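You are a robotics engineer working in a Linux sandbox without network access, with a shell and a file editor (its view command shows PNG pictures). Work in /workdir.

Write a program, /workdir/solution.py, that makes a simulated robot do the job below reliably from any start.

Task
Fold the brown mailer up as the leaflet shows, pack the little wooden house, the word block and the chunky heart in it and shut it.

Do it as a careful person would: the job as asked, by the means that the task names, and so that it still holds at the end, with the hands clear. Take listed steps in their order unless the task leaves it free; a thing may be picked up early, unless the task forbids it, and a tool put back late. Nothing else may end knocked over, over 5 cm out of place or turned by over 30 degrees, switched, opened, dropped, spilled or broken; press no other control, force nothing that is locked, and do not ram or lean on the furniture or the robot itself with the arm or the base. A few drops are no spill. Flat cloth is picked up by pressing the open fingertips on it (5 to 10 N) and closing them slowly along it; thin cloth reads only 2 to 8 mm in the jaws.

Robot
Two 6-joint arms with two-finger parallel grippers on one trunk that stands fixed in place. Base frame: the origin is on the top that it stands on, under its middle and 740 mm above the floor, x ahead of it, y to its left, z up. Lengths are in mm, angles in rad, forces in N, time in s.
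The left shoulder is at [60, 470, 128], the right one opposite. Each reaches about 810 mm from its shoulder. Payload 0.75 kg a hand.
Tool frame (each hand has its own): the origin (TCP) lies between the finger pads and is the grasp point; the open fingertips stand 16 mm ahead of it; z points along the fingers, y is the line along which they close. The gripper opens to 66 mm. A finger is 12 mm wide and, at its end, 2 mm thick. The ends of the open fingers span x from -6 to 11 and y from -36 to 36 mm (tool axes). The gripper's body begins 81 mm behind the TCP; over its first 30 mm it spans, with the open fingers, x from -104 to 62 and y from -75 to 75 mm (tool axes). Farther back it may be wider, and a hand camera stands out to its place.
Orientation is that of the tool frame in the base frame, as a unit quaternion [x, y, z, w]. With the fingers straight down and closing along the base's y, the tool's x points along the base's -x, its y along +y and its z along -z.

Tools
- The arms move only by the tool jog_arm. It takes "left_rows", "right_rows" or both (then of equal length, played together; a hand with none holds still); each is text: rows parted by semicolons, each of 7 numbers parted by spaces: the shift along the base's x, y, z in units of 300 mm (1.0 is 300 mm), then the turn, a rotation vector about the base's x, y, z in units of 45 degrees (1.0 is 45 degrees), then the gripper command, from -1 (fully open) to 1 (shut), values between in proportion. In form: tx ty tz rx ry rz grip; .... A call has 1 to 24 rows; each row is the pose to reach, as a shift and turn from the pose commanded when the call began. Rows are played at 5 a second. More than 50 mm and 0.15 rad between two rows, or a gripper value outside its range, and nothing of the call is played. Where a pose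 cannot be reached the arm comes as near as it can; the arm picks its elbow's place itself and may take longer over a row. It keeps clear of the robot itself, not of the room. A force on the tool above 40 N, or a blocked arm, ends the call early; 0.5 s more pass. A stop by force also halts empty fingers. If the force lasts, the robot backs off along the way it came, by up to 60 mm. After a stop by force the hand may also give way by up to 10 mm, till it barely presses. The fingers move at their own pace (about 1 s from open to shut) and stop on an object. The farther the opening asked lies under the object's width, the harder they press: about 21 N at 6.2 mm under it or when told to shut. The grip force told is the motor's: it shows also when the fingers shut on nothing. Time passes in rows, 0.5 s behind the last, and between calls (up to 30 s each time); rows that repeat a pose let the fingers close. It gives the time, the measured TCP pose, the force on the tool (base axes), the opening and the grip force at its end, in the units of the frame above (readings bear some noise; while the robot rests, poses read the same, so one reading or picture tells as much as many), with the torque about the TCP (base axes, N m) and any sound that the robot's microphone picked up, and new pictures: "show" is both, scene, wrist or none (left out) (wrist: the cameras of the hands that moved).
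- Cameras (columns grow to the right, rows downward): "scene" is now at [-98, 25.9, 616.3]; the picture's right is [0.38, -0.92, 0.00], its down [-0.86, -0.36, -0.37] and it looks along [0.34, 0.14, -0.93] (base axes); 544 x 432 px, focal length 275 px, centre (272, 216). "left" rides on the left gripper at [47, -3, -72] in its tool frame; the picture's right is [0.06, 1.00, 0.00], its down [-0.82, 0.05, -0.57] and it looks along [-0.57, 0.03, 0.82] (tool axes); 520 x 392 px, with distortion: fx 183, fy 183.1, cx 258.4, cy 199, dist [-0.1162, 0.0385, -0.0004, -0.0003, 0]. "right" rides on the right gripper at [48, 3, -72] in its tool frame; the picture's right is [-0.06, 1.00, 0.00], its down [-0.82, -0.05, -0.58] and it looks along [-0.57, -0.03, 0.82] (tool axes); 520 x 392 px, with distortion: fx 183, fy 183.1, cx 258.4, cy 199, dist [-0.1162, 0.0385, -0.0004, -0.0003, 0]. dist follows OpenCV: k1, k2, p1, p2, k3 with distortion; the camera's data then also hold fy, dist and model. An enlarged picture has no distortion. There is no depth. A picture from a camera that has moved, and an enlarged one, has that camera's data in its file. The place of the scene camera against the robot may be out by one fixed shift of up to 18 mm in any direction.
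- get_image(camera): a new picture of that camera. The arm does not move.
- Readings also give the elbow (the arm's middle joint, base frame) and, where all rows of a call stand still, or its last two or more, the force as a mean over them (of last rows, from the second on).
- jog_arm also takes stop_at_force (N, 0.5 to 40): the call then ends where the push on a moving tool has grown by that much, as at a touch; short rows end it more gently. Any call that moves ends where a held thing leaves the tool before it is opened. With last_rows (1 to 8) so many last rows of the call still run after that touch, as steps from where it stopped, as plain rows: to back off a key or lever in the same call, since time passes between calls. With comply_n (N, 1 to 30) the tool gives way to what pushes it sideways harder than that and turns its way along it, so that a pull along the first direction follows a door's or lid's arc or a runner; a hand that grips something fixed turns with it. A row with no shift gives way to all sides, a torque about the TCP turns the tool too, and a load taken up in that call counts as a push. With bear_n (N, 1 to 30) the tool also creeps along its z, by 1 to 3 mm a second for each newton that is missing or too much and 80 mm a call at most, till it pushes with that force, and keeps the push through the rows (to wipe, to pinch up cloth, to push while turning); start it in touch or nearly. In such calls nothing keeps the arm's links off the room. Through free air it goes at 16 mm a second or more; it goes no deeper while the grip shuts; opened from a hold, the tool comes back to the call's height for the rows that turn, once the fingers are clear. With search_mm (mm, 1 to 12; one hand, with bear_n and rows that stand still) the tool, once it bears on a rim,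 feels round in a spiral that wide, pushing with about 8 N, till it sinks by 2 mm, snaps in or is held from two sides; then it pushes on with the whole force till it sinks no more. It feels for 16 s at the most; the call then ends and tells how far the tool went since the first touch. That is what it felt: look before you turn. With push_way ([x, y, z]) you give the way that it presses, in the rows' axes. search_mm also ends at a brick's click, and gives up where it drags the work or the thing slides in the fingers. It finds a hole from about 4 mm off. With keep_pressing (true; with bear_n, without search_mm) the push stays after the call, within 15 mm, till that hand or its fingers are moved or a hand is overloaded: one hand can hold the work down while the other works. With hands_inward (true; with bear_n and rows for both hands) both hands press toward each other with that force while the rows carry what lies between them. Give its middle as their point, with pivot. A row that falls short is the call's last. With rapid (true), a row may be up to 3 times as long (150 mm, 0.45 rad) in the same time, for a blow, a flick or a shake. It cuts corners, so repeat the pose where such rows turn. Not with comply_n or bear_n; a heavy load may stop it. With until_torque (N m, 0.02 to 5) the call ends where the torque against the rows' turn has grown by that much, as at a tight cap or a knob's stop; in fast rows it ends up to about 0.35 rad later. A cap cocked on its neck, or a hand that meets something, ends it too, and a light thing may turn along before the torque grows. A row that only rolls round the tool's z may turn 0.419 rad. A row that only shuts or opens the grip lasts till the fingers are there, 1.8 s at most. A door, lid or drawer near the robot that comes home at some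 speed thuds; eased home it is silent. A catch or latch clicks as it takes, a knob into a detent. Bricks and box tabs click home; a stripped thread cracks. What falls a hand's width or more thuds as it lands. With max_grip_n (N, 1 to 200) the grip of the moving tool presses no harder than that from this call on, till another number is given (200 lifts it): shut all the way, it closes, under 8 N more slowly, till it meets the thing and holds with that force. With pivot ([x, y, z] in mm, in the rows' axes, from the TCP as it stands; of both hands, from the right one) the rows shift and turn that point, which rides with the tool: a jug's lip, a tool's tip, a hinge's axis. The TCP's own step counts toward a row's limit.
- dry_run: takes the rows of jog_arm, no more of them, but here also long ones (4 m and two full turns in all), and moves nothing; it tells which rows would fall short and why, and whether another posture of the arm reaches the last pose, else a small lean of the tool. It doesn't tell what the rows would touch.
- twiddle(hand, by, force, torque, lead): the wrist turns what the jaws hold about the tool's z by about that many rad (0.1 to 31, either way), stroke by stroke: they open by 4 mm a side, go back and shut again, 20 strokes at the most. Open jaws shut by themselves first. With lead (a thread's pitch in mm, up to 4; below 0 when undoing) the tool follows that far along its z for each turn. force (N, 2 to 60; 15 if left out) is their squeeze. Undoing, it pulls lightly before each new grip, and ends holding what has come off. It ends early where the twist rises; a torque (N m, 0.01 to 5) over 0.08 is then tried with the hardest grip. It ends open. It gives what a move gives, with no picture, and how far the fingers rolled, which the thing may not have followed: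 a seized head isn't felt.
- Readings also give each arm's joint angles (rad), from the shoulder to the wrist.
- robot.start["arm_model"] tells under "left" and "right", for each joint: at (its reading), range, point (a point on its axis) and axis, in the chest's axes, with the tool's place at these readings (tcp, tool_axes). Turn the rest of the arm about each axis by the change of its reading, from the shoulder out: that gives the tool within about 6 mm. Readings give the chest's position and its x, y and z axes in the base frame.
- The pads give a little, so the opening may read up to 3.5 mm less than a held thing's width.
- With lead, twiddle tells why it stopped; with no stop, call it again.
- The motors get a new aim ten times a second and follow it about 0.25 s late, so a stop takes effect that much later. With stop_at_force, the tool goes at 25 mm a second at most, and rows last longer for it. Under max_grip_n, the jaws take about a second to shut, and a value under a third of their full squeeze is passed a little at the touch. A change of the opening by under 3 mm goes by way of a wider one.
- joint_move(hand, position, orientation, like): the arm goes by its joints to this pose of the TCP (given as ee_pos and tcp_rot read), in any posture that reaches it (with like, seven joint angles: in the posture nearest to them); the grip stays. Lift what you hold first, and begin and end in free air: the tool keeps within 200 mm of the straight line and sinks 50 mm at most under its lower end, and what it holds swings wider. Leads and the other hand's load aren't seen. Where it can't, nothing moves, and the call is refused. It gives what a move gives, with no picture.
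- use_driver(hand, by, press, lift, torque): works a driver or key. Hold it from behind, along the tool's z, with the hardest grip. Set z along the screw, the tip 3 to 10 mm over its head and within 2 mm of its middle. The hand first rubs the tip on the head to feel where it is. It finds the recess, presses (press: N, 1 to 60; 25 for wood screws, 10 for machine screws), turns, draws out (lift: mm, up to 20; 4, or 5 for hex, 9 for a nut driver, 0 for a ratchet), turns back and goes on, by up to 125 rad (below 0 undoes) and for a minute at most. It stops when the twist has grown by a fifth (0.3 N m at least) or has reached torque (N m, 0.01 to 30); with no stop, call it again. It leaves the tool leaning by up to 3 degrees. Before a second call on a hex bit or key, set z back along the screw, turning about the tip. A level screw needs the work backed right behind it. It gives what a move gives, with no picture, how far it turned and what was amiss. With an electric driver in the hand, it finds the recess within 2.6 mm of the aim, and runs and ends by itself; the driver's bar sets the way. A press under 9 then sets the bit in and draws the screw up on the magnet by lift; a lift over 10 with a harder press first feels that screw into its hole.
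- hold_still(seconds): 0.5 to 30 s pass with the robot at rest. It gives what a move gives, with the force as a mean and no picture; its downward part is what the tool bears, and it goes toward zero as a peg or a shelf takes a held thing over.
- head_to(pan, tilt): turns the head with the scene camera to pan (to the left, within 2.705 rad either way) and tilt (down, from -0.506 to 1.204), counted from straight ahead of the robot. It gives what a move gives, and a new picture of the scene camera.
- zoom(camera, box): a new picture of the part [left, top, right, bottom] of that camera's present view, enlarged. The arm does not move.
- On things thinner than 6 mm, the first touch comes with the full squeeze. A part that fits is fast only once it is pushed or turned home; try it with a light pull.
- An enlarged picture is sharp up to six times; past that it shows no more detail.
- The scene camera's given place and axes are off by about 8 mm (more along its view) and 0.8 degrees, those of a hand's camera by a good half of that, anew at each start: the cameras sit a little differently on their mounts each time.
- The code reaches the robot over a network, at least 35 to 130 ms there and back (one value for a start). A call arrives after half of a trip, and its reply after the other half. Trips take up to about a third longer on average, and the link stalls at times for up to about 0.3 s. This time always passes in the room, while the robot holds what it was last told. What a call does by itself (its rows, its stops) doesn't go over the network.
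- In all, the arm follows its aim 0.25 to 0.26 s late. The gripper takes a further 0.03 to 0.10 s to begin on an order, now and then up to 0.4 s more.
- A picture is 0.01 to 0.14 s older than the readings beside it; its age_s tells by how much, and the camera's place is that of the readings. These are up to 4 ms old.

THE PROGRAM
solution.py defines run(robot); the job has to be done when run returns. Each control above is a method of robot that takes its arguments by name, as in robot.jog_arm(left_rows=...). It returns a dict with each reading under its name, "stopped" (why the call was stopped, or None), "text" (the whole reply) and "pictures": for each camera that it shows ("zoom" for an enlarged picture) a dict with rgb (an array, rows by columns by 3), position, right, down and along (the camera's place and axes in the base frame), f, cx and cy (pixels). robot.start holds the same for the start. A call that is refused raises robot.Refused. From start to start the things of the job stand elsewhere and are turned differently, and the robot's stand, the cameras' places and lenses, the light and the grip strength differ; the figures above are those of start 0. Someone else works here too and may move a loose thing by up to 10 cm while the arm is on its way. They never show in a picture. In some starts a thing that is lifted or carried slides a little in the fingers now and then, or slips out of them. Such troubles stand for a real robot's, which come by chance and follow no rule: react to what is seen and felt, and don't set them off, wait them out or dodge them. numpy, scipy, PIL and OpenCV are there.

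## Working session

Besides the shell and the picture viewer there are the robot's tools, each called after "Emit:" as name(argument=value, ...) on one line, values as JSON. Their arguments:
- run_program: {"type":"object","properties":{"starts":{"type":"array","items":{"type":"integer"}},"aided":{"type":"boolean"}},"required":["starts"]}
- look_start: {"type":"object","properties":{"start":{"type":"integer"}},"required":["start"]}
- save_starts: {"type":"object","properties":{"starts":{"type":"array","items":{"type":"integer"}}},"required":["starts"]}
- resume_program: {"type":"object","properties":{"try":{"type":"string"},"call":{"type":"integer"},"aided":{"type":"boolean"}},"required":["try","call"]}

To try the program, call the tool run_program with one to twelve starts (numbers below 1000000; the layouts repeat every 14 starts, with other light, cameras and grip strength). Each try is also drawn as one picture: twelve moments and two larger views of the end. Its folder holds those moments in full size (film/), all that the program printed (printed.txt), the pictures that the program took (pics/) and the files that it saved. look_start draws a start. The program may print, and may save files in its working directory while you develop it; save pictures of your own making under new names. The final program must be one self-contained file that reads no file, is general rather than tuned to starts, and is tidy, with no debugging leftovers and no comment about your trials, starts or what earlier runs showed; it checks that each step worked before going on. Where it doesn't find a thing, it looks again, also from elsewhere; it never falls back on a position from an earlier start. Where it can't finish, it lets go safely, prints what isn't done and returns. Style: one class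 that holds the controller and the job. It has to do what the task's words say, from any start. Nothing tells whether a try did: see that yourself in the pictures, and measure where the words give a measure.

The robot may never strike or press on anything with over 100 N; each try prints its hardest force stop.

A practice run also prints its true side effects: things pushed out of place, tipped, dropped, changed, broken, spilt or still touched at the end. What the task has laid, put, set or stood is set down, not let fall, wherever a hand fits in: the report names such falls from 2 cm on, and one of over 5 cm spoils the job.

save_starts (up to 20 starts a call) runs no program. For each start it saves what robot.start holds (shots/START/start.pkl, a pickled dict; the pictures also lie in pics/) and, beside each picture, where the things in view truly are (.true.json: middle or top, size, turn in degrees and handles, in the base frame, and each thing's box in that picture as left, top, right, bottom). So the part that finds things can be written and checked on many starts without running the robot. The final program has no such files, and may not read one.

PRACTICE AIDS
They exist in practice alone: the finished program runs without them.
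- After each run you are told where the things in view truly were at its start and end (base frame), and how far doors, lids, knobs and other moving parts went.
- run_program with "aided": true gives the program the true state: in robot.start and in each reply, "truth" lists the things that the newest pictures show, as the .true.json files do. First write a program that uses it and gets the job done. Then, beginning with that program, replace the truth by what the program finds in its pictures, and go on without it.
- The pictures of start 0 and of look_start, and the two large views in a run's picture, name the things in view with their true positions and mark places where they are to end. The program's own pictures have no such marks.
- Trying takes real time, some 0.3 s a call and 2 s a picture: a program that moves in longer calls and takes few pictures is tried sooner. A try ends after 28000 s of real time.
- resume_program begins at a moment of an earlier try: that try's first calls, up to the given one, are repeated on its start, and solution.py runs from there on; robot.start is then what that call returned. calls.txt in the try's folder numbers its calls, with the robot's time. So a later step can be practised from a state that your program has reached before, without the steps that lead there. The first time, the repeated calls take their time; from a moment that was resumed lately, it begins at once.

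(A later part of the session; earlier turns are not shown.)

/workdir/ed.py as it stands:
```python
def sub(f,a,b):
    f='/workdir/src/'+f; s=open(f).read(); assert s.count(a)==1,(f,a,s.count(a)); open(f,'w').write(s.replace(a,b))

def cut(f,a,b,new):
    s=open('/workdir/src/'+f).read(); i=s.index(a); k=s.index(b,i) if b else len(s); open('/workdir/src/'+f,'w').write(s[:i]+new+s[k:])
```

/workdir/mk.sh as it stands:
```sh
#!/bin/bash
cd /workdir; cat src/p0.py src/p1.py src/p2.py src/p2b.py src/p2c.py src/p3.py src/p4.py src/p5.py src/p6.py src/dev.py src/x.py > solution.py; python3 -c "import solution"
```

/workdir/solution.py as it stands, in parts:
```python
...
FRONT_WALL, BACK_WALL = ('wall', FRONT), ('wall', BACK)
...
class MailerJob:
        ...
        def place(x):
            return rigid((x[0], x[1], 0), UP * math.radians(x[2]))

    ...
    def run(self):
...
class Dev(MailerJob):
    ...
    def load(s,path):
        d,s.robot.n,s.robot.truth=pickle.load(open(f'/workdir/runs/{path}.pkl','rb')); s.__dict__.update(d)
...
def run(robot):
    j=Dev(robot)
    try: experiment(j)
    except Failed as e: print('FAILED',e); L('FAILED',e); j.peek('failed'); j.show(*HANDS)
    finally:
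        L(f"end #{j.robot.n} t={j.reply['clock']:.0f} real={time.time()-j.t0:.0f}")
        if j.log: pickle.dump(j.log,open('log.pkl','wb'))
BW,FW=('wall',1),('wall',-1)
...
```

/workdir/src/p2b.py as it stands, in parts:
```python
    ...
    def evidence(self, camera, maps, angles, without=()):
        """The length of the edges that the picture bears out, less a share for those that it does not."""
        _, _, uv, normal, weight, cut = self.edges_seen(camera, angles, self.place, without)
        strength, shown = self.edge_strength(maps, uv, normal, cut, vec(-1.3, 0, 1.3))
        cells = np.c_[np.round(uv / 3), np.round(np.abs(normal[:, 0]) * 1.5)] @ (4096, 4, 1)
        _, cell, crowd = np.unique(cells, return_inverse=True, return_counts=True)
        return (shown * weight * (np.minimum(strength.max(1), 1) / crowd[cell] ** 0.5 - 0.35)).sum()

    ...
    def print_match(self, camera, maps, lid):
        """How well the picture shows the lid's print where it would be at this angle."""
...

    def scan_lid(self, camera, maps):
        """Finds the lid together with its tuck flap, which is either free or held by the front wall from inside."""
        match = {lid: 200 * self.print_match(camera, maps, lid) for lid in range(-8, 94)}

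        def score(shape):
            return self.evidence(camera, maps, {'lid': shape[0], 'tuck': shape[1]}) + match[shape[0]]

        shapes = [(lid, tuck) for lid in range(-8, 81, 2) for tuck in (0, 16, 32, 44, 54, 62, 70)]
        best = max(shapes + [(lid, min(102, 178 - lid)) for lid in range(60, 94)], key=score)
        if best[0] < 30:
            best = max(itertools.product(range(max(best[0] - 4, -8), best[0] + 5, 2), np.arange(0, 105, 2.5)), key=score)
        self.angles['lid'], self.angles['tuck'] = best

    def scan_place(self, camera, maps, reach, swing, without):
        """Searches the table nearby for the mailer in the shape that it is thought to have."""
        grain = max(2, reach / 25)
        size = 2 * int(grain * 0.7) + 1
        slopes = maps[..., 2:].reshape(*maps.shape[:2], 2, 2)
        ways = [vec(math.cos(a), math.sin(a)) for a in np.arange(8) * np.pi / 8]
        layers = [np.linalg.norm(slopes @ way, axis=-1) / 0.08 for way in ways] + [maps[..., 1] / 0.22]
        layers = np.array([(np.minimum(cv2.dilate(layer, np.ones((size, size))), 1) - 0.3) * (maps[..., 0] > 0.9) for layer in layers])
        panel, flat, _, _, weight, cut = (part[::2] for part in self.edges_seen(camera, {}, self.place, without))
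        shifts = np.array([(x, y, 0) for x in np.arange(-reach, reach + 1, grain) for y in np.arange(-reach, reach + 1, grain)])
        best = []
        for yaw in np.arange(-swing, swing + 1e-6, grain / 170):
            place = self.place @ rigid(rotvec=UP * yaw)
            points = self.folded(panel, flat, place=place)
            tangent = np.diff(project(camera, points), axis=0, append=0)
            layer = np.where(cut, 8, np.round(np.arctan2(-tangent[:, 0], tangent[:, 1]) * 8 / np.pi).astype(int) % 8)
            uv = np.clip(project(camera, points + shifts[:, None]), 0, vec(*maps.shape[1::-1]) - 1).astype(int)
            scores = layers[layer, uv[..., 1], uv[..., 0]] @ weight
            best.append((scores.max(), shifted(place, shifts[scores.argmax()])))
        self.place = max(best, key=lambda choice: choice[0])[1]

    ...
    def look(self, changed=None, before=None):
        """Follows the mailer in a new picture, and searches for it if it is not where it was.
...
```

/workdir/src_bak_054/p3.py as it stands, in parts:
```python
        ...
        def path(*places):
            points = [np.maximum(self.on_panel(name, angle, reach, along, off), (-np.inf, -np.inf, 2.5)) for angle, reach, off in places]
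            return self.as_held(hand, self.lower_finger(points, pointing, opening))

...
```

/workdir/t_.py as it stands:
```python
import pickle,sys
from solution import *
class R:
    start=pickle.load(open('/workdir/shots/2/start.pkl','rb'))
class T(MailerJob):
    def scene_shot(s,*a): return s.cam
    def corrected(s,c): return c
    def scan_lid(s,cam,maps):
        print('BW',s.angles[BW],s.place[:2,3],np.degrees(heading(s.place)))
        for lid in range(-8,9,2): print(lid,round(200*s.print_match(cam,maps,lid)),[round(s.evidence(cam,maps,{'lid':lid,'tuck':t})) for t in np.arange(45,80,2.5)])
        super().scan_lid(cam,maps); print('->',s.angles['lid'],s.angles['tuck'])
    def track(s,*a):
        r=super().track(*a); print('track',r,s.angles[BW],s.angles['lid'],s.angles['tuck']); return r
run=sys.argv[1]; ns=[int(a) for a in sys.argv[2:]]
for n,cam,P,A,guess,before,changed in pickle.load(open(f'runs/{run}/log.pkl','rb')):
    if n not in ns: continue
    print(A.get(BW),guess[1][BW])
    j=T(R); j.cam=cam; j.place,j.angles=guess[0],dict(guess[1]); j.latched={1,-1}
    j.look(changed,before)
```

```bash
cd /workdir && cat > e_.py <<'E'
from ed import sub,cut
cut('p2b.py','    def scan_lid(','    def scan_place(','''    def scan_lid(self, camera, maps):
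        """Finds the lid together with its tuck flap, which is either free or held by the front wall from inside.

        An open lid is then fitted more finely, and with the back wall, which may lean while the flap keeps its place.
        """
        def shape(lid, tuck, lean=0):
            return {'lid': lid - 1.56 * lean, 'tuck': tuck + 0.56 * lean, BACK_WALL: self.angles[BACK_WALL] + lean}

        def score(choice):
            return self.evidence(camera, maps, shape(*choice))

        choices = [*itertools.product(range(-8, 81, 2), (0, 16, 32, 44, 54, 62, 70))]
        choices += [(lid, min(102, 178 - lid)) for lid in range(60, 94)]
        match = {lid: 200 * self.print_match(camera, maps, lid) for lid in range(-8, 94)}
        best = max(choices, key=lambda choice: score(choice) + match[choice[0]])
        if best[0] < 30:
            best = max(itertools.product(range(best[0] - 4, best[0] + 5, 2), np.arange(0, 105, 2.5)), key=score)
            best = max(((*best, lean) for lean in range(-10, 8)), key=score)
        self.angles.update(shape(*best))

''')
E
python3 e_.py && ./mk.sh && nproc && cat > t9.py <<'E'
import os,pickle,sys,time,glob
from multiprocessing import Pool
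from solution import *
class R:
    start=pickle.load(open('/workdir/shots/2/start.pkl','rb'))
class T(MailerJob):
    def scene_shot(s,*a): return s.cam
    def corrected(s,c): return c
def one(run):
    out=[]
    for n,cam,P,A,guess,before,changed in pickle.load(open(f'{run}/log.pkl','rb')):
        if not isinstance(changed,dict) or 'tuck' not in changed or guess[1]['lid']>50: continue
        j=T(R); j.cam=cam; j.place,j.angles=guess[0],dict(guess[1]); j.latched={1,-1}; t=time.time()
        try: sh=j.look(changed,before)
        except Failed: sh=-1
        f=lambda k:f"{j.angles[k]:.0f}/{A.get(k,-99):.0f}".replace('/-99','')
        out.append(f"{run[5:]}:{n} {sh:.2f} {time.time()-t:.0f}s BW={f(BW)} lid={f('lid')} tuck={f('tuck')} w={j.angles['wing',1]:.0f},{j.angles['wing',-1]:.0f}")
    return out
with Pool(4) as p:
    for o in p.map(one,[os.path.dirname(f) for r in sys.argv[1:] for f in sorted(glob.glob(f'runs/{r}_*/log.pkl'))],1): print(*o,sep='\n') if o else None
E
OMP_NUM_THREADS=1 timeout 560 python3 t9.py 070 069 062
```

```text
2
070_start10:721 0.93 9s BW=87 lid=-0 tuck=64/64 w=-1,0
070_start24:615 0.91 9s BW=89 lid=-1 tuck=65 w=-0,0
070_start38:658 0.87 9s BW=85 lid=-1 tuck=60/61 w=-0,0
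070_start52:667 0.88 9s BW=85 lid=0 tuck=68/62 w=4,5
070_start57:542 0.91 9s BW=86 lid=-2 tuck=62 w=1,1
070_start61:579 0.89 9s BW=87 lid=1 tuck=64 w=-0,0
070_start64:585 0.90 8s BW=87 lid=-3 tuck=60/61 w=-1,-1
070_start65:574 0.78 20s BW=91 lid=-13 tuck=72/61 w=4,3
070_start67:587 0.89 8s BW=85 lid=-0 tuck=59 w=-3,-0
070_start78:553 0.91 20s BW=87 lid=-3 tuck=61 w=-1,-1
070_start80:591 0.90 9s BW=89 lid=0 tuck=64 w=-0,-0
070_start80:616 0.87 20s BW=84 lid=1 tuck=79 w=-0,1
070_start80:774 0.86 20s BW=87 lid=7 tuck=80 w=82,92
070_start80:802 0.86 8s BW=88 lid=6 tuck=80 w=83,92
070_start80:830 0.86 8s BW=88 lid=6 tuck=80 w=85,92
070_start82:571 0.90 8s BW=92 lid=1 tuck=64 w=1,-2
069_start24:800 0.81 9s BW=86 lid=6/1 tuck=55/55 w=0,0
069_start52:707 0.89 9s BW=85 lid=-2 tuck=61 w=7,-0
069_start55:539 0.88 9s BW=86 lid=-2 tuck=62 w=1,-0
069_start56:528 0.90 9s BW=87 lid=1 tuck=62 w=-0,0
069_start59:516 0.87 9s BW=86 lid=-2 tuck=60 w=0,-0
069_start63:619 0.88 8s BW=87 lid=1 tuck=62 w=1,-1
069_start66:678 0.89 9s BW=89 lid=0 tuck=65/65 w=13,0
069_start68:543 0.88 20s BW=85 lid=-3 tuck=65 w=5,3
069_start69:631 0.83 20s BW=89 lid=-7 tuck=63 w=-3,-2
062_start43:556 0.93 8s BW=86 lid=-2 tuck=60 w=-0,-0
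062_start44:609 0.93 9s BW=87 lid=1 tuck=62/64 w=0,-0
062_start45:567 0.88 9s BW=86 lid=-3 tuck=61 w=5,-1
062_start46:544 0.92 9s BW=85 lid=-1 tuck=61 w=-0,-0
062_start47:568 0.91 9s BW=84 lid=-1 tuck=61 w=-1,-0
062_start48:619 0.91 8s BW=87 lid=1 tuck=62/63 w=-1,-1
062_start49:605 0.89 8s BW=87 lid=1 tuck=61 w=0,-0
062_start50:627 0.88 8s BW=87 lid=1 tuck=60 w=-1,-1
062_start51:606 0.85 8s BW=86 lid=-2 tuck=61 w=-0,0
062_start53:594 0.78 10s BW=86 lid=7 tuck=38 w=-10,-8
062_start54:591 0.85 5s BW=90 lid=0 tuck=62 w=1,-1
```

```bash
cd /workdir && sed -i 's/range(-8,9,2): print/range(-12,9,2): print/; s/np.arange(45,80,2.5)/np.arange(35,80,2.5)/; s/print(.->.,/print("->",s.angles[BW],/' t_.py && python3 t_.py 070_start65 574 | head -15 | cut -c1-150; python3 t_.py 062_start53 594 | head -15 | cut -c1-150; grep -A1 "#574 SEEN\|#594 SEEN" runs/070_start65/log.txt runs/062_start53/log.txt | cut -c1-200
```

```text
None 91.165948065439
BW 91.165948065439 [209.8 -21.8] -89.74792402649366
-12 0 [141, 141, 142, 143, 159, 158, 143, 144, 144, 144, 143, 145, 164, 184, 184, 160, 147, 146]
-10 0 [131, 131, 148, 148, 132, 131, 136, 135, 136, 138, 154, 177, 177, 154, 139, 138, 138, 138]
-8 0 [137, 138, 122, 121, 120, 126, 125, 127, 142, 166, 166, 143, 128, 127, 127, 127, 127, 127]
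-6 0 [116, 113, 113, 112, 112, 114, 129, 153, 153, 131, 114, 114, 114, 114, 114, 114, 114, 115]
-4 0 [114, 114, 114, 113, 128, 153, 151, 128, 113, 113, 113, 113, 113, 114, 114, 113, 114, 114]
-2 0 [124, 125, 130, 154, 152, 126, 113, 113, 113, 113, 114, 115, 115, 114, 115, 115, 116, 116]
0 0 [142, 161, 157, 129, 119, 118, 119, 119, 119, 120, 121, 121, 121, 122, 122, 123, 123, 123]
2 0 [153, 122, 117, 117, 117, 117, 117, 117, 118, 118, 118, 118, 119, 119, 119, 119, 119, 119]
4 0 [108, 108, 108, 108, 108, 108, 108, 108, 108, 108, 108, 108, 108, 108, 108, 108, 107, 107]
6 0 [94, 94, 94, 94, 94, 95, 95, 95, 95, 95, 95, 95, 95, 95, 95, 95, 95, 95]
8 0 [92, 92, 92, 92, 92, 92, 92, 93, 93, 93, 93, 93, 94, 94, 94, 94, 94, 94]
-> 87.165948065439 6.24 35.26
track (np.float64(0.777695046390602), np.float64(189.8750178239955)) 87.25133984495895 6.658032978673643 34.34270670245424
None 91.52473249847962
BW 91.52473249847962 [222.8 -12.3] -96.42304026460677
-12 0 [169, 173, 177, 173, 173, 173, 170, 166, 167, 166, 166, 169, 212, 212, 201, 172, 172, 172]
-10 0 [159, 156, 155, 155, 153, 151, 164, 165, 164, 166, 208, 210, 205, 170, 169, 169, 169, 169]
-8 0 [122, 123, 120, 119, 118, 123, 124, 124, 165, 168, 167, 127, 126, 125, 126, 126, 126, 126]
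-6 0 [114, 113, 113, 112, 111, 111, 149, 155, 154, 112, 111, 111, 111, 112, 112, 113, 113, 113]
-4 0 [126, 125, 124, 125, 144, 151, 149, 108, 107, 108, 108, 108, 109, 109, 109, 110, 110, 110]
-2 0 [123, 125, 157, 163, 160, 120, 119, 119, 120, 121, 121, 121, 122, 123, 123, 123, 123, 123]
0 0 [153, 159, 156, 118, 117, 117, 117, 117, 118, 118, 118, 119, 119, 119, 119, 120, 120, 120]
2 0 [138, 116, 116, 116, 116, 116, 116, 116, 117, 117, 118, 118, 118, 118, 118, 118, 118, 118]
4 0 [104, 104, 104, 105, 105, 105, 105, 105, 105, 105, 105, 105, 105, 105, 105, 105, 105, 105]
6 0 [99, 99, 100, 100, 100, 100, 100, 100, 100, 101, 101, 101, 101, 101, 101, 101, 101, 101]
8 0 [99, 99, 99, 99, 99, 99, 100, 100, 100, 100, 100, 100, 100, 101, 101, 101, 101, 102]
-> 81.52473249847962 13.600000000000001 36.9
track (np.float64(0.7755966241895885), np.float64(189.76532359759508)) 85.67729578213158 6.797516598163821 38.36910721384812
runs/070_start65/log.txt:  #574 SEEN 0.86 8s [210. -23.] -91 BW=86 lid=-3 tuck=62 | ERR [ 1. -1.] -0 
runs/070_start65/log.txt-fold_wing right #574 t=1256 real=1997
--
runs/062_start53/log.txt:  #594 SEEN 0.89 3s [221. -12.] -96 BW=85 lid=-1 tuck=60 | ERR [ 1. -1.] 0 e-b=-7
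runs/062_start53/log.txt-fold_wing right #594 t=1250 real=1260
```

```bash
cd /workdir && cat > e_.py <<'E'
from ed import sub,cut
cut('p2b.py','    def scan_lid(','    def scan_place(','''    def scan_lid(self, camera, maps):
        """Finds the lid together with its tuck flap, which is either free or held by the front wall from inside.

        An open lid is then fitted with the back wall, which may lean while the flap keeps its place.
        """
        def shape(lid, tuck, lean=0):
            return {'lid': lid - 1.56 * lean, 'tuck': tuck + 0.56 * lean, BACK_WALL: self.angles[BACK_WALL] + lean}

        def score(choice):
            return self.evidence(camera, maps, shape(*choice))

        choices = [*itertools.product(range(-14, 30, 2), np.arange(0, 100, 2.5)),
                   *itertools.product(range(30, 81, 2), (0, 16, 32, 44, 54, 62, 70)),
                   *((lid, min(102, 178 - lid)) for lid in range(60, 94))]
        match = {lid: 200 * self.print_match(camera, maps, lid) for lid in range(-14, 94)}
        best = max(choices, key=lambda choice: score(choice) + match[choice[0]])
        if best[0] < 30:
            best = max(((*best, wall - self.angles[BACK_WALL]) for wall in range(80, 95)), key=score)
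        self.angles.update(shape(*best))

''')
E
python3 e_.py && ./mk.sh && sed -i 's/Pool(4)/Pool(2)/' t9.py && OMP_NUM_THREADS=1 timeout 570 python3 t9.py 070 069 062
```

```text
070_start10:721 0.93 7s BW=87 lid=-0 tuck=64/64 w=-1,0
070_start24:615 0.91 7s BW=89 lid=-1 tuck=65 w=-0,0
070_start38:658 0.87 6s BW=85 lid=-1 tuck=60/61 w=-0,0
070_start52:667 0.87 6s BW=85 lid=0 tuck=68/62 w=4,5
070_start57:542 0.91 7s BW=86 lid=-2 tuck=62 w=1,1
070_start61:579 0.90 7s BW=87 lid=1 tuck=64 w=-1,0
070_start64:585 0.90 7s BW=87 lid=-3 tuck=61/61 w=-1,-1
070_start65:574 0.83 7s BW=85 lid=-3 tuck=68/61 w=7,4
070_start67:587 0.89 7s BW=85 lid=-0 tuck=59 w=-3,-0
070_start78:553 0.91 7s BW=87 lid=-2 tuck=61 w=-1,-1
070_start80:591 0.90 6s BW=89 lid=0 tuck=64 w=-0,-0
070_start80:616 0.87 14s BW=84 lid=1 tuck=78 w=-0,1
070_start80:774 0.87 15s BW=87 lid=7 tuck=80 w=82,92
070_start80:802 0.86 14s BW=87 lid=7 tuck=80 w=82,92
070_start80:830 0.86 7s BW=88 lid=6 tuck=80 w=85,92
070_start82:571 0.90 7s BW=92 lid=1 tuck=64 w=1,-1
069_start24:800 0.89 14s BW=91 lid=1/1 tuck=56/55 w=0,1
069_start52:707 0.89 7s BW=85 lid=-2 tuck=61 w=7,-0
069_start55:539 0.86 6s BW=86 lid=-2 tuck=62 w=1,0
069_start56:528 0.91 6s BW=87 lid=1 tuck=62 w=-0,-0
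069_start59:516 0.89 6s BW=86 lid=-2 tuck=60 w=-1,-1
069_start63:619 0.88 6s BW=87 lid=1 tuck=62 w=2,-1
069_start66:678 0.89 7s BW=89 lid=0 tuck=65/65 w=13,0
069_start68:543 0.91 6s BW=86 lid=-2 tuck=61 w=1,-1
069_start69:631 0.84 6s BW=88 lid=-5 tuck=62 w=-2,-1
062_start43:556 0.93 6s BW=86 lid=-2 tuck=60 w=-0,-0
062_start44:609 0.93 6s BW=87 lid=1 tuck=63/64 w=0,-0
062_start45:567 0.88 6s BW=86 lid=-3 tuck=62 w=5,-1
062_start46:544 0.92 6s BW=85 lid=-1 tuck=61 w=-1,-0
062_start47:568 0.90 7s BW=84 lid=-1 tuck=61 w=-1,-0
062_start48:619 0.91 7s BW=87 lid=1 tuck=62/63 w=-1,-1
062_start49:605 0.90 7s BW=87 lid=1 tuck=61 w=0,-0
062_start50:627 0.91 6s BW=87 lid=0 tuck=60 w=-2,-2
062_start51:606 0.86 6s BW=85 lid=-3 tuck=65 w=3,4
062_start53:594 0.89 7s BW=85 lid=-1 tuck=60 w=-3,-0
062_start54:591 0.85 6s BW=90 lid=1 tuck=62 w=1,-1
```

```bash
cd /workdir && cat src/p2.py
```

```text
    # The mailer's shape

    def frames(self, angles=None, place=None):
        """The poses that carry each panel from the flat blank to where it is."""
        angles = {**self.angles, **(angles or {})}
        frames = {None: self.place if place is None else place}
        for name, panel in PANELS.items():
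            frames[name] = frames[panel['parent']] @ turn(panel['axis'], math.radians(angles[name]), panel['crease'])
        del frames[None]
        return frames

    def folded(self, panels, flat, angles=None, place=None):
        """Where points of the flat blank are, given with the numbers of their panels."""
        frames = np.array(list(self.frames(angles, place).values()))[panels]
        return np.einsum('nij,nj->ni', frames[:, :3, :3], flat) + frames[:, :3, 3]

    def on_panel(self, name, angle, reach, along=0, off=0):
        """A point on a panel's outer face, or off it, when the panel stands at this angle."""
        panel = PANELS[name]
        point = panel['crease'] + panel['out'] * reach + np.abs(panel['axis']) * along - UP * (CARD / 2 + off)
        return apply(self.frames({name: angle})[name], point)

    def at(self, *point):
        return apply(self.place, point)

    def way(self, *direction):
        return self.place[:3, :3] @ direction

    @staticmethod
    def apart(place, other):
        """How far the floor's corners move from one place to another."""
        corners = np.insert(PANELS['floor']['outline'], 2, 0, 1)
        return np.linalg.norm(apply(place, corners) - apply(other, corners), axis=1).max()

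    def locked(self, side):
        return self.angles['outer', side] > 78 and self.angles['top', side] + self.angles['inner', side] > 160

    # Pictures

    def corrected(self, shot, mount=None, offset=None):
        """A picture's camera, freed of the errors of its mount and of the joints."""
        name, picture, q = shot
        mount = self.mount[name] if mount is None else mount
        if name == 'scene':
            head = np.vstack([np.column_stack([q[k] for k in ('right', 'down', 'along', 'position')]), [0, 0, 0, 1]])
            return carried(picture, head @ rigid(mount[:3], mount[3:]) @ np.linalg.inv(head))
        read = self.forward(name, q)[0]
        true = self.forward(name, q + (self.offset[name] if offset is None else offset))[0]
        lens = rigid((47, 0, -88))
        return carried(picture, true @ lens @ rigid(mount[:3], mount[3:]) @ np.linalg.inv(read @ lens))

    def hand_shot(self, hand):
        self.reply = self.robot.hold_still(seconds=0.5)
        return hand, self.robot.get_image(camera=hand)['pictures'][hand], self.joints(hand)

    def overview(self, hand, point):
        """A picture of a point on the table, from a hand high above it."""
        side = HANDS[hand]
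        poses = [tool(vec(*point[:2], 250) + (x, side * y, 0), vec(-x, -side * y, -400), vec(side, 0, 0))
                 for x in (0, 70) for y in (0, 100)]
        self.busy.append(hand)
        self.swing_to(hand, min((self.posture(hand, [pose]) for pose in poses), key=lambda choice: max(choice[0], 0.8))[1])
        shot = self.hand_shot(hand)
        self.park(hand)
        return shot

    def face(self, point):
        pan = math.atan2(point[1], point[0] + 110)
        tilt = min(1.2, math.atan2(620 - point[2], math.hypot(point[0] + 95, point[1])))
        self.reply = self.robot.head_to(pan=pan, tilt=tilt)
        self.view = self.reply['pictures']['scene']
        return 'scene', self.view, self.view

    def scene_shot(self, point, reach):
        """An enlarged picture of what lies within reach of a point."""
        camera = self.corrected(('scene', self.view, self.view))
        size = vec(*self.view['rgb'].shape[1::-1])
        half = size / size[1] * min(size[1] / 2, camera['f'] * reach / ((point - camera['position']) @ camera['along']))
        middle = np.clip(project(camera, point), half, size - half)
        box = np.r_[middle - half, middle + half].round().astype(int).tolist()
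        return 'scene', self.robot.zoom(camera='scene', box=box)['pictures']['zoom'], self.view

    @staticmethod
    def from_above(camera, middle, reach, grain, height=0):
        """The picture laid on a level plane: rows run along x, columns along y."""
        steps = np.arange(-reach, reach + 1e-6, grain)
        x, y = np.meshgrid(middle[0] + steps, middle[1] + steps, indexing='ij')
        points = np.stack([x, y, np.full_like(x, height)], -1)
        uv = project(camera, points).astype(np.float32) - 0.5
        return cv2.remap(camera['rgb'], uv[..., 0], uv[..., 1], cv2.INTER_LINEAR).astype(np.float32), points

    def find_blank(self, camera):
        """Searches the table for the brown shape of the flat blank. Tells how well it matches."""
        grain, reach = 4, 280
        rgb, points = self.from_above(camera, (150, 0), 600, grain)
        lit = rgb.sum(2) > 120
        warmth = np.log((rgb[..., 0] + 5) / (rgb[..., 2] + 5))
        table = np.percentile(warmth[lit & (np.abs(points[..., 0] - 120) < 150)], 40)
        brown = (np.clip((warmth - table - 0.12) / 0.15, 0, 1) * lit).astype(np.float32)
        best = (-1, None)
        for yaw in np.radians(np.arange(0, 360, 3)):
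            shape = np.zeros((2 * reach // grain + 1,) * 2, np.uint8)
            for panel in PANELS.values():
                corners = (panel['outline'] @ rigid(rotvec=UP * yaw)[:2, :2].T + reach) / grain
                cv2.fillPoly(shape, [corners[:, ::-1].round().astype(np.int32)], 1)
            inner, outer = (change(shape, np.ones((13, 13), np.uint8)).astype(np.float32) for change in (cv2.erode, cv2.dilate))
            pattern = (shape - 0.7 * inner) / (shape - 0.7 * inner).sum() - (outer - shape) / (outer - shape).sum()
            _, score, _, (column, row) = cv2.minMaxLoc(cv2.matchTemplate(brown, pattern, cv2.TM_CCORR))
            if score > best[0]:
                best = (score, rigid(points[row + reach // grain, column + reach // grain], UP * yaw))
        self.place = best[1]
        return best[0]

    # Calibration on the flat blank

    def match_blank(self, camera):
        """Finds the flat blank's rim in a picture: points on the blank, their pixels and the rim's normals there."""
        flat, outward = EDGE_POINT[~EDGE_JOINED], EDGE_NORMAL[~EDGE_JOINED]
        points, outward = apply(self.place, flat), outward @ self.place[:3, :3].T
        rgb = camera['rgb'].astype(float)
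        warmth, size = rgb[..., 0] - rgb[..., 2], vec(*rgb.shape[1::-1])
        box = np.ones((7, 7), np.uint8)
        dark = cv2.dilate(cv2.morphologyEx((rgb.sum(2) < 170).astype(np.uint8), cv2.MORPH_OPEN, box), box)

        def nudged(x):
            return carried(camera, rigid(x[:3]) @ turn(x[3:], 1 / 200, camera['position']))

        x = np.zeros(6)
        for span in (24, 24, 16, 10, 6, 4, 3, 3):
            now = nudged(x)
            uv = project(now, points)
            normal = unit((project(now, points + np.cross(UP, outward)) - uv)[:, ::-1] * (1, -1) + 1e-9)
            normal *= np.sign(((project(now, points + outward) - uv) * normal).sum(1))[:, None]
            steps = np.arange(-span, span + 0.1, 0.5)
            lines = np.moveaxis(uv[:, None] + normal[:, None] * steps[:, None] - 0.5, -1, 0)[::-1]
            values = map_coordinates(gaussian_filter(warmth, max(0.5, span / 14)), lines, order=1, mode='nearest')
            fall = (values[:, :-2] - values[:, 2:]) * (1 - map_coordinates(dark, lines[..., 1:-1], order=0, mode='nearest'))
            where, height = peak(fall, steps[1:-1], span)
            seen = ((unit(points - now['position']) @ now['along'] > 0.45) & (height > (2.5 if span > 8 else 5))
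                    & (np.abs(uv - size / 2) < size / 2 - 5).all(1))
            if seen.sum() < 40:
                return None
            pixels, normal = (uv + normal * where[:, None])[seen], normal[seen]
            fit = least_squares(lambda x: np.r_[((project(nudged(x), points[seen]) - pixels) * normal).sum(1), x * 0.02],
                                x, loss='cauchy', f_scale=max(0.4, span / 7))
            x = fit.x
        good = np.abs(fit.fun[:-6]) < 0.8
        return (flat[seen][good], pixels[good], normal[good]) if good.sum() > 60 and good.mean() > 0.6 else None

    def adjust(self, matches):
        """Fits the blank's place, the cameras' mounts and the joints' offsets to the matched rims. Tells the error left."""
        spread = np.r_[50, 50, 0.2, np.tile(np.repeat([6, 0.012], 3), 3), np.full(12, 0.025)]
        place = self.place

        def unpack(x):
            x = x * spread
            return (shifted(place, (x[0], x[1], 0), UP * x[2]), dict(zip(self.mount, x[3:21].reshape(3, 6))),
                    dict(zip(HANDS, x[21:].reshape(2, 6))))

        def errors(x):
            blank, mount, offset = unpack(x)
            return np.concatenate([
                ((project(self.corrected(shot, mount[shot[0]], offset.get(shot[0])), apply(blank, flat)) - pixels) * normal).sum(1)
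                * min(1, 500 / shot[1]['f']) for shot, (flat, pixels, normal) in matches] + [x * 2])

        fit = least_squares(errors, np.zeros(len(spread)), loss='soft_l1')
        self.place, self.mount, self.offset = unpack(fit.x)
        return np.sqrt(np.mean(fit.fun ** 2))

    def calibration_poses(self, hand):
        side = HANDS[hand]
        middle = vec(np.clip(self.place[0, 3], 190, 250), np.clip(self.place[1, 3], -60, 60), 0)
        for point, along, housing in (((20, 110, 110), (0, -0.1), (0, -1)), ((60, 30, 80), (-0.6, 0), (-1, -0.3)),
                                      ((90, 70, 70), (0, 0), (-1, 0)), ((0, -20, 90), (-0.3, 0.3), (1, -0.2)),
                                      ((-10, 130, 70), (0.4, -0.5), (1, -0.5)), ((0, 170, 70), (-0.3, -0.4), (-0.2, -1)),
                                      ((40, -40, 80), (0, -0.5), (-1, 0)), ((10, 40, 150), (0.1, 0.2), (0.3, -1))):
            flip = vec(1, side, 1)
            along = vec(*along, -1) * flip
            yield tool(middle + point * flip, along, np.cross(vec(*housing, 0) * flip, along))

    def sight_blank(self):
        for point in ((150, 0, 0), (150, 300, 0), (150, -300, 0), (450, 0, 0)):
            if self.find_blank(self.corrected(self.face(point))) > 0.3:
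                return self.place
        raise Failed('the flat mailer was not found')

    def calibrate(self):
        """Looks at the flat blank from many sides. It must lie still for that, or all is done again."""
        for hand in sorted(HANDS, key=lambda h: abs(self.pose(h)[1, 3])):
            self.park(hand)
        for _ in range(4):
            before = self.sight_blank()
            shots = [self.scene_shot(self.at(0, 50, 0), 250)]
            for hand in HANDS:
                for pose in self.calibration_poses(hand):
                    strain, q = self.posture(hand, [pose])
                    if strain < 1:
                        self.swing_to(hand, q)
                        shots.append(self.hand_shot(hand))
                self.park(hand)
            if self.apart(before, self.sight_blank()) > 15:
                continue
            matches = [(shot, match) for shot in shots if (match := self.match_blank(self.corrected(shot)))]
            counts = collections.Counter(shot[0] for shot, _ in matches)
            if counts['scene'] and min(counts[hand] for hand in HANDS) > 2 and self.adjust(matches) < 1:
                return
        raise Failed('the cameras could not be calibrated')
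```

```bash
cd /workdir && rm -rf src_bak_071 && cp -r src src_bak_071 && cd src && awk 'length>120{print FILENAME":"FNR":"$0}' p0.py p1.py p2.py p2b.py p2c.py p3.py p4.py p5.py p6.py | wc -l; python3 -m pyflakes ../solution.py 2>&1 | head -3; python3 -m black --version; python3 -m autopep8 --version; python3 -m yapf --version
```

```text
78
python3.13: No module named pyflakes
python3.13: No module named black
python3.13: No module named autopep8
python3.13: No module named yapf
```

```bash
cd /workdir/src && awk 'length>120{print FILENAME":"FNR":"$0}' p0.py p1.py p2.py p2b.py p2c.py p3.py p4.py p5.py p6.py
```

```text
p0.py:26:HAND_BOXES = np.array([((-26, 26), (-32, 32), (-97, -66)), ((-20, 20), (-75, 75), (-127, -97)), ((35, 62), (-14, 14), (-101, -76)),
p0.py:29:    *(np.linspace(low, high, 2 + int(high - low) // 20) if i == axis else (low, high) for i, (low, high) in enumerate(box)))])
p0.py:118:                     camera['cy'] + camera.get('fy', camera['f']) * (y * k + p1 * (r2 + 2 * y * y) + 2 * p2 * x * y)], -1)
p0.py:219:    return names, points, normals, joined, (normals * np.array([p['out'] for p in PANELS.values()])[names]).sum(1) < -0.99
p0.py:235:LID_PRINT = np.any([(np.abs(LID_POINT[:, :2] - (0, y)) < size).all(1) for y, size in ((146, (55, 7)), (179, (35, 6)))], 0)
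p0.py:244:        'marks': [mirrored([(5, -26.5), (5, -9)]), mirrored([(6, 1), (6, 13)])], 'colour': vec(0.2, -0.4, 0.8), 'sides': 0.15, 'slot': vec(-47, 11)},
p0.py:249:        'outline': np.array(mirrored([(0.5, -22.5), (21.5, 1), (25, 10), (21.3, 19), (12.3, 22.5), (4.6, 20), (0.5, 14)]))[:, ::-1],
p1.py:68:        """Grows near the joints' ends, with a straight wrist or elbow, near the mast or the upper arm, and with the elbow far out."""
p1.py:135:        rates = np.array([self.forward(hand, q[:6])[1] @ change for q in np.linspace(start, end, 2 + int(largest / 0.3))])
p1.py:148:            rows += [{hand: starts[hand] + (ends[hand] - starts[hand]) * (i + 1) / count for hand in commands} for i in range(count)]
p1.py:176:        aim = q + self.bias[hand] - JOINT_SAG_BY_LOAD * load + (JOINT_PLAY + JOINT_PLAY_BY_LOAD * abs(load)) * self.slack[hand]
p2.py:62:        self.swing_to(hand, min((self.posture(hand, [pose]) for pose in poses), key=lambda choice: max(choice[0], 0.8))[1])
p2.py:106:            inner, outer = (change(shape, np.ones((13, 13), np.uint8)).astype(np.float32) for change in (cv2.erode, cv2.dilate))
p2.py:137:            fall = (values[:, :-2] - values[:, 2:]) * (1 - map_coordinates(dark, lines[..., 1:-1], order=0, mode='nearest'))
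p2.py:144:            fit = least_squares(lambda x: np.r_[((project(nudged(x), points[seen]) - pixels) * normal).sum(1), x * 0.02],
p2.py:151:        """Fits the blank's place, the cameras' mounts and the joints' offsets to the matched rims. Tells the error left."""
p2.py:163:                ((project(self.corrected(shot, mount[shot[0]], offset.get(shot[0])), apply(blank, flat)) - pixels) * normal).sum(1)
p2.py:175:                                      ((-10, 130, 70), (0.4, -0.5), (1, -0.5)), ((0, 170, 70), (-0.3, -0.4), (-0.2, -1)),
p2b.py:9:        hand = ((light < np.percentile(light, 70) - 0.65) & (warmth < np.percentile(warmth, 90) - 0.35)).astype(np.uint8)
p2b.py:12:        flutes = gaussian_filter(np.clip((cv2.morphologyEx(light, cv2.MORPH_CLOSE, box) - light - 0.2) / 0.6, 0, 1), 1.2)
p2b.py:17:        """The edges in view: their panels, points on the blank, pixels, normals there, weights, and which show flutes."""
p2b.py:44:        values = [cv2.remap(part, lines[..., 0], lines[..., 1], cv2.INTER_LINEAR) for part in (maps[..., :2], maps[..., 2:])]
p2b.py:59:        held = {name: 89.5 for side in self.latched for name in (*flap(side, 0, 0), ('ear', side, FRONT), ('ear', side, BACK))}
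p2b.py:74:                return {name: self.angles[name] + a for name, a in zip(names, x[3:])}, self.place @ rigid((*x[:2], 0), UP * x[2] / 100)
p2b.py:89:            while apply(self.frames()[name], np.insert(panel['outline'], 2, 0, 1))[:, 2].min() < -0.5 and self.angles[name] < 0:
p2b.py:143:        layers = np.array([(np.minimum(cv2.dilate(layer, np.ones((size, size))), 1) - 0.3) * (maps[..., 0] > 0.9) for layer in layers])
p2b.py:145:        shifts = np.array([(x, y, 0) for x in np.arange(-reach, reach + 1, grain) for y in np.arange(-reach, reach + 1, grain)])
p2b.py:194:                                                   (0, 25, 140, 0.8, ()), (1, 25, 140, 0.8, ()), (1, 25, 140, 0.8, unsure)):
p2c.py:46:                cv2.fillPoly(seen, [((shadow - origin[:2]) / (points[1, 0, 0] - origin[0]))[:, ::-1].astype(np.int32)], 0)
p2c.py:50:        """How well a thing's shape, with the sides that face the camera, fits a picture at best, and the pose of its top there."""
p2c.py:73:            _, score, _, (column, row) = cv2.minMaxLoc((ab - a * b / share) * np.sqrt(np.clip(share * 1.25, 0, 1) / spread))
p3.py:22:        for near, far, wide, thick in ((0, 25, 8, 6), (25, 50, 15, 14), (50, 97, 24, 28)) if opening is not None else ():
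p3.py:23:            boxes += [((-wide, wide), sorted((way * opening / 2, way * (opening / 2 + thick))), (-far, -near)) for way in SIDES]
p3.py:30:            gaps.append(np.hypot(np.maximum(outside(PANELS[name]['figure'], local), 0), local[:, 2] - CARD / 2) - CARD / 2)
p3.py:52:        options = [[pose @ turn(UP, half) for pose in path] for path in paths for half in (0, np.pi)[:1 + either_finger]]
p3.py:73:        shifts = [UP * max(10, 130 - start[2, 3]), UP * 20 - start[:3, 2] * 110, *(self.way(side * x, y, z) for x, y, z in (
p3.py:157:        paths = [[tool(self.at(x, y, z), way, closing) for z in (CARD + 8, 0)] for way in ways for closing in (UP, np.cross(UP, way))]
p3.py:191:        """The place nearby, if there is one, at which the front wall stands out over the table's edge and has room to rise."""
p3.py:196:        if shift < 220 and outward @ self.way(0, -1, 0) > 0.7 and min(self.mast_gap(place, a) for a in (20, 90, 147)) > 15:
p3.py:200:        """Straddles the flat front wall. One fingertip presses the floor, the other bears on the cut edge and lifts it by friction."""
p3.py:205:            poses = [turn(self.way(-1, 0, 0), tilt, self.at(along, -52, 2)) @ grasp for tilt in np.radians(range(-2, 27, 2))]
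p3.py:228:        """Gets a finger under the front wall, which is creased or overhangs, pushes it right over and lets it come back."""
p3.py:303:            spare = np.r_[self.room(place(x)) - (22 if passing else 33, 5, 10, 25), outside(self.void, apply(place(x), support)).min() - 5,
p3.py:314:        ways = [(self.way(x * lean, y * lean, -1), self.way(y, x, 0)) for lean in (0, 0.4, -0.4) for x, y in ((1, 0), (0, 1))]
p3.py:338:            grasps.append([tool(self.at(side * 84, -8, z), self.lean(side, -90, 65), self.way(1, 0, 0)) for z in (75, 35, 35)])
p3.py:339:        path = self.easiest(hand, *(grasp + self.carrying(grasp[2], course) for course in courses for grasp in grasps), until=3)
p3.py:353:        """Gets a finger under the back wall and swings it up. While it lies flat, the other hand tilts the mailer for that."""
p3.py:361:            path.append(tool(self.on_panel(BACK_WALL, angle, 48, side * along, off) + inward * JAW / 2, pointing, inward))
p3.py:373:        self.hold_down(helper, 0, 4, yaws=(-90, -100, -70), pitches=(70, 74), force=17, angles={BACK_WALL: 94}, beside=path)
p3.py:387:            arc = [tool(self.on_panel(BACK_WALL, a, 45, -side * 52), self.lean(side, yaw, np.interp(a, (70, 130), (27, 55))), UP)
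p3.py:437:        paths = [[self.leaning(self.ear_point(name, a, 40, 18, off), side, *(np.interp(a, (10, 70, 140), part) for part in course))
p3.py:452:        grasp = self.easiest(hand, *(self.pinch_poses(self.side_of(hand), x, lean, angle) for lean in (30, 20, 40, 10)), beside=beside)
p3.py:467:        path = self.easiest(hand, *([tool(p, way, self.way(*closing)) for p in points] for way in ways for closing in ((1, 0, 0), (0, 1, 0))),
p3.py:490:            points = [under + self.way(side * 40, 0, 0), under, *(self.flap_point(side, *stage, 34, -10) for stage in stages)]
p3.py:495:        grasps = [self.pinch_poses(-side, -side * x, lean, 91) for x, lean in ((30, 30), (30, 20), (30, 10), (15, 8), (40, -8))]
p3.py:524:        poses = [tool((lower + upper) / 2, np.cross(upper - lower, self.way(0, side, 0)), upper - lower) for lower, upper in pairs]
p3.py:553:            self.follow({hand: [self.command(hand, opening=width) for width in np.linspace(start or self.opening[hand], opening, 20)]})
p3.py:558:        paths = [[tool(self.at(side * 77, -8, 68), self.lean(side, yaw, pitch), UP)] for yaw, pitch in ((-30, 48), (0, 48), (20, 48), (-45, 48))]
p4.py:16:            poses = [self.frames({'lid': a, 'tuck': b})['tuck'] @ grasp for a, b in np.linspace((lid, now), (lean - 0.6 * lid, angle), 9)]
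p4.py:35:        openings = [max(0, (tip - frame[:3, 3]) @ inward + np.interp(a, (100, 130), (5, 0))) for tip, (a, _, _) in zip(tips, arc)]
p4.py:37:        path = self.easiest(hand, *([tool(tip - inward * opening / 2, way, inward) for tip, opening in zip(tips, openings)]
p4.py:73:        paths = [[self.touching(frame[:3, 3], frame[:3, 2], way, np.cross(frame[:3, 2], way) if across else frame[:3, 2]) for frame in frames]
p4.py:74:                 for way in (self.lean(side, 0, 62), self.lean(side, 10, 70), self.lean(side, -10, 50)) for across in (True, False)]
p4.py:89:                  (47, 113, 35, 45), (54, 114, 35, 45), (61, 112, 35, 45), (68, 108, 30, 45), (74, 102, 21, 45), (80, 92, 11, 45)]
p4.py:91:        pairs = [(apply(frames['tuck'], (-side * 35, 210.8 + ahead, 0)), apply(frames['lid'], (-side * 35, 210.8 - behind, 0)))
p4.py:98:                way = unit(np.cross(self.way(1, 0, 0), front - rear)) * math.cos(lean) - self.way(side, 0, 0) * math.sin(lean)
p5.py:41:        """Ways for the hand to go above a thing, on to it and with it to its slot. Also the thing's pose in the hand."""
p5.py:111:        """Carries a thing to the mailer's side, sees how it sits in the fingers and where the mailer is, and lowers it in."""
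p5.py:136:        paths = [[tool(self.at(side * x, y, z), self.way(0, lean, -1), self.way(1, 0, 0)) for x, z in points] for lean in (0.3, 0.45, 0.15)]
p5.py:145:        """What is left of the packing. Things in the mailer have to leave room for the rest, and for the lid's flaps."""
p5.py:146:        outlines = {name: self.footprint(name, pose) for name, pose in poses.items() if self.ground(pose[:3, 3]) == CARD}
p5.py:151:                if (np.abs(outlines[name][:, 0]).max() > 75 or outlines[name][:, 1].min() < -42) and self.tries['pack', name] < 4:
p6.py:27:        """What is left of the box, in the leaflet's order: the step, the hands for its tries, and how far it may bend creases."""
p6.py:32:        if angles[FRONT_WALL] <= 12 and not self.creased and (self.tries['bend_front'] > 1 or not list(self.edge_places())):
p6.py:80:        return double.hardest + sum(0.25 for *what, where in self.mishaps if what == [step.__name__, hand] and self.apart(where, place) < 25)
p6.py:83:        """The first of the hands for which a step is easy, or else the one for which it is least hard, and how hard it is."""
p6.py:108:        """What to do for a step: the step itself with one of the hands, or first a move to a place where it is easier."""
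p6.py:144:        stages = {'find the mailer': self.calibrate, 'find the tray': lambda: self.survey(self.corrected(('scene', self.view, self.view))),
```

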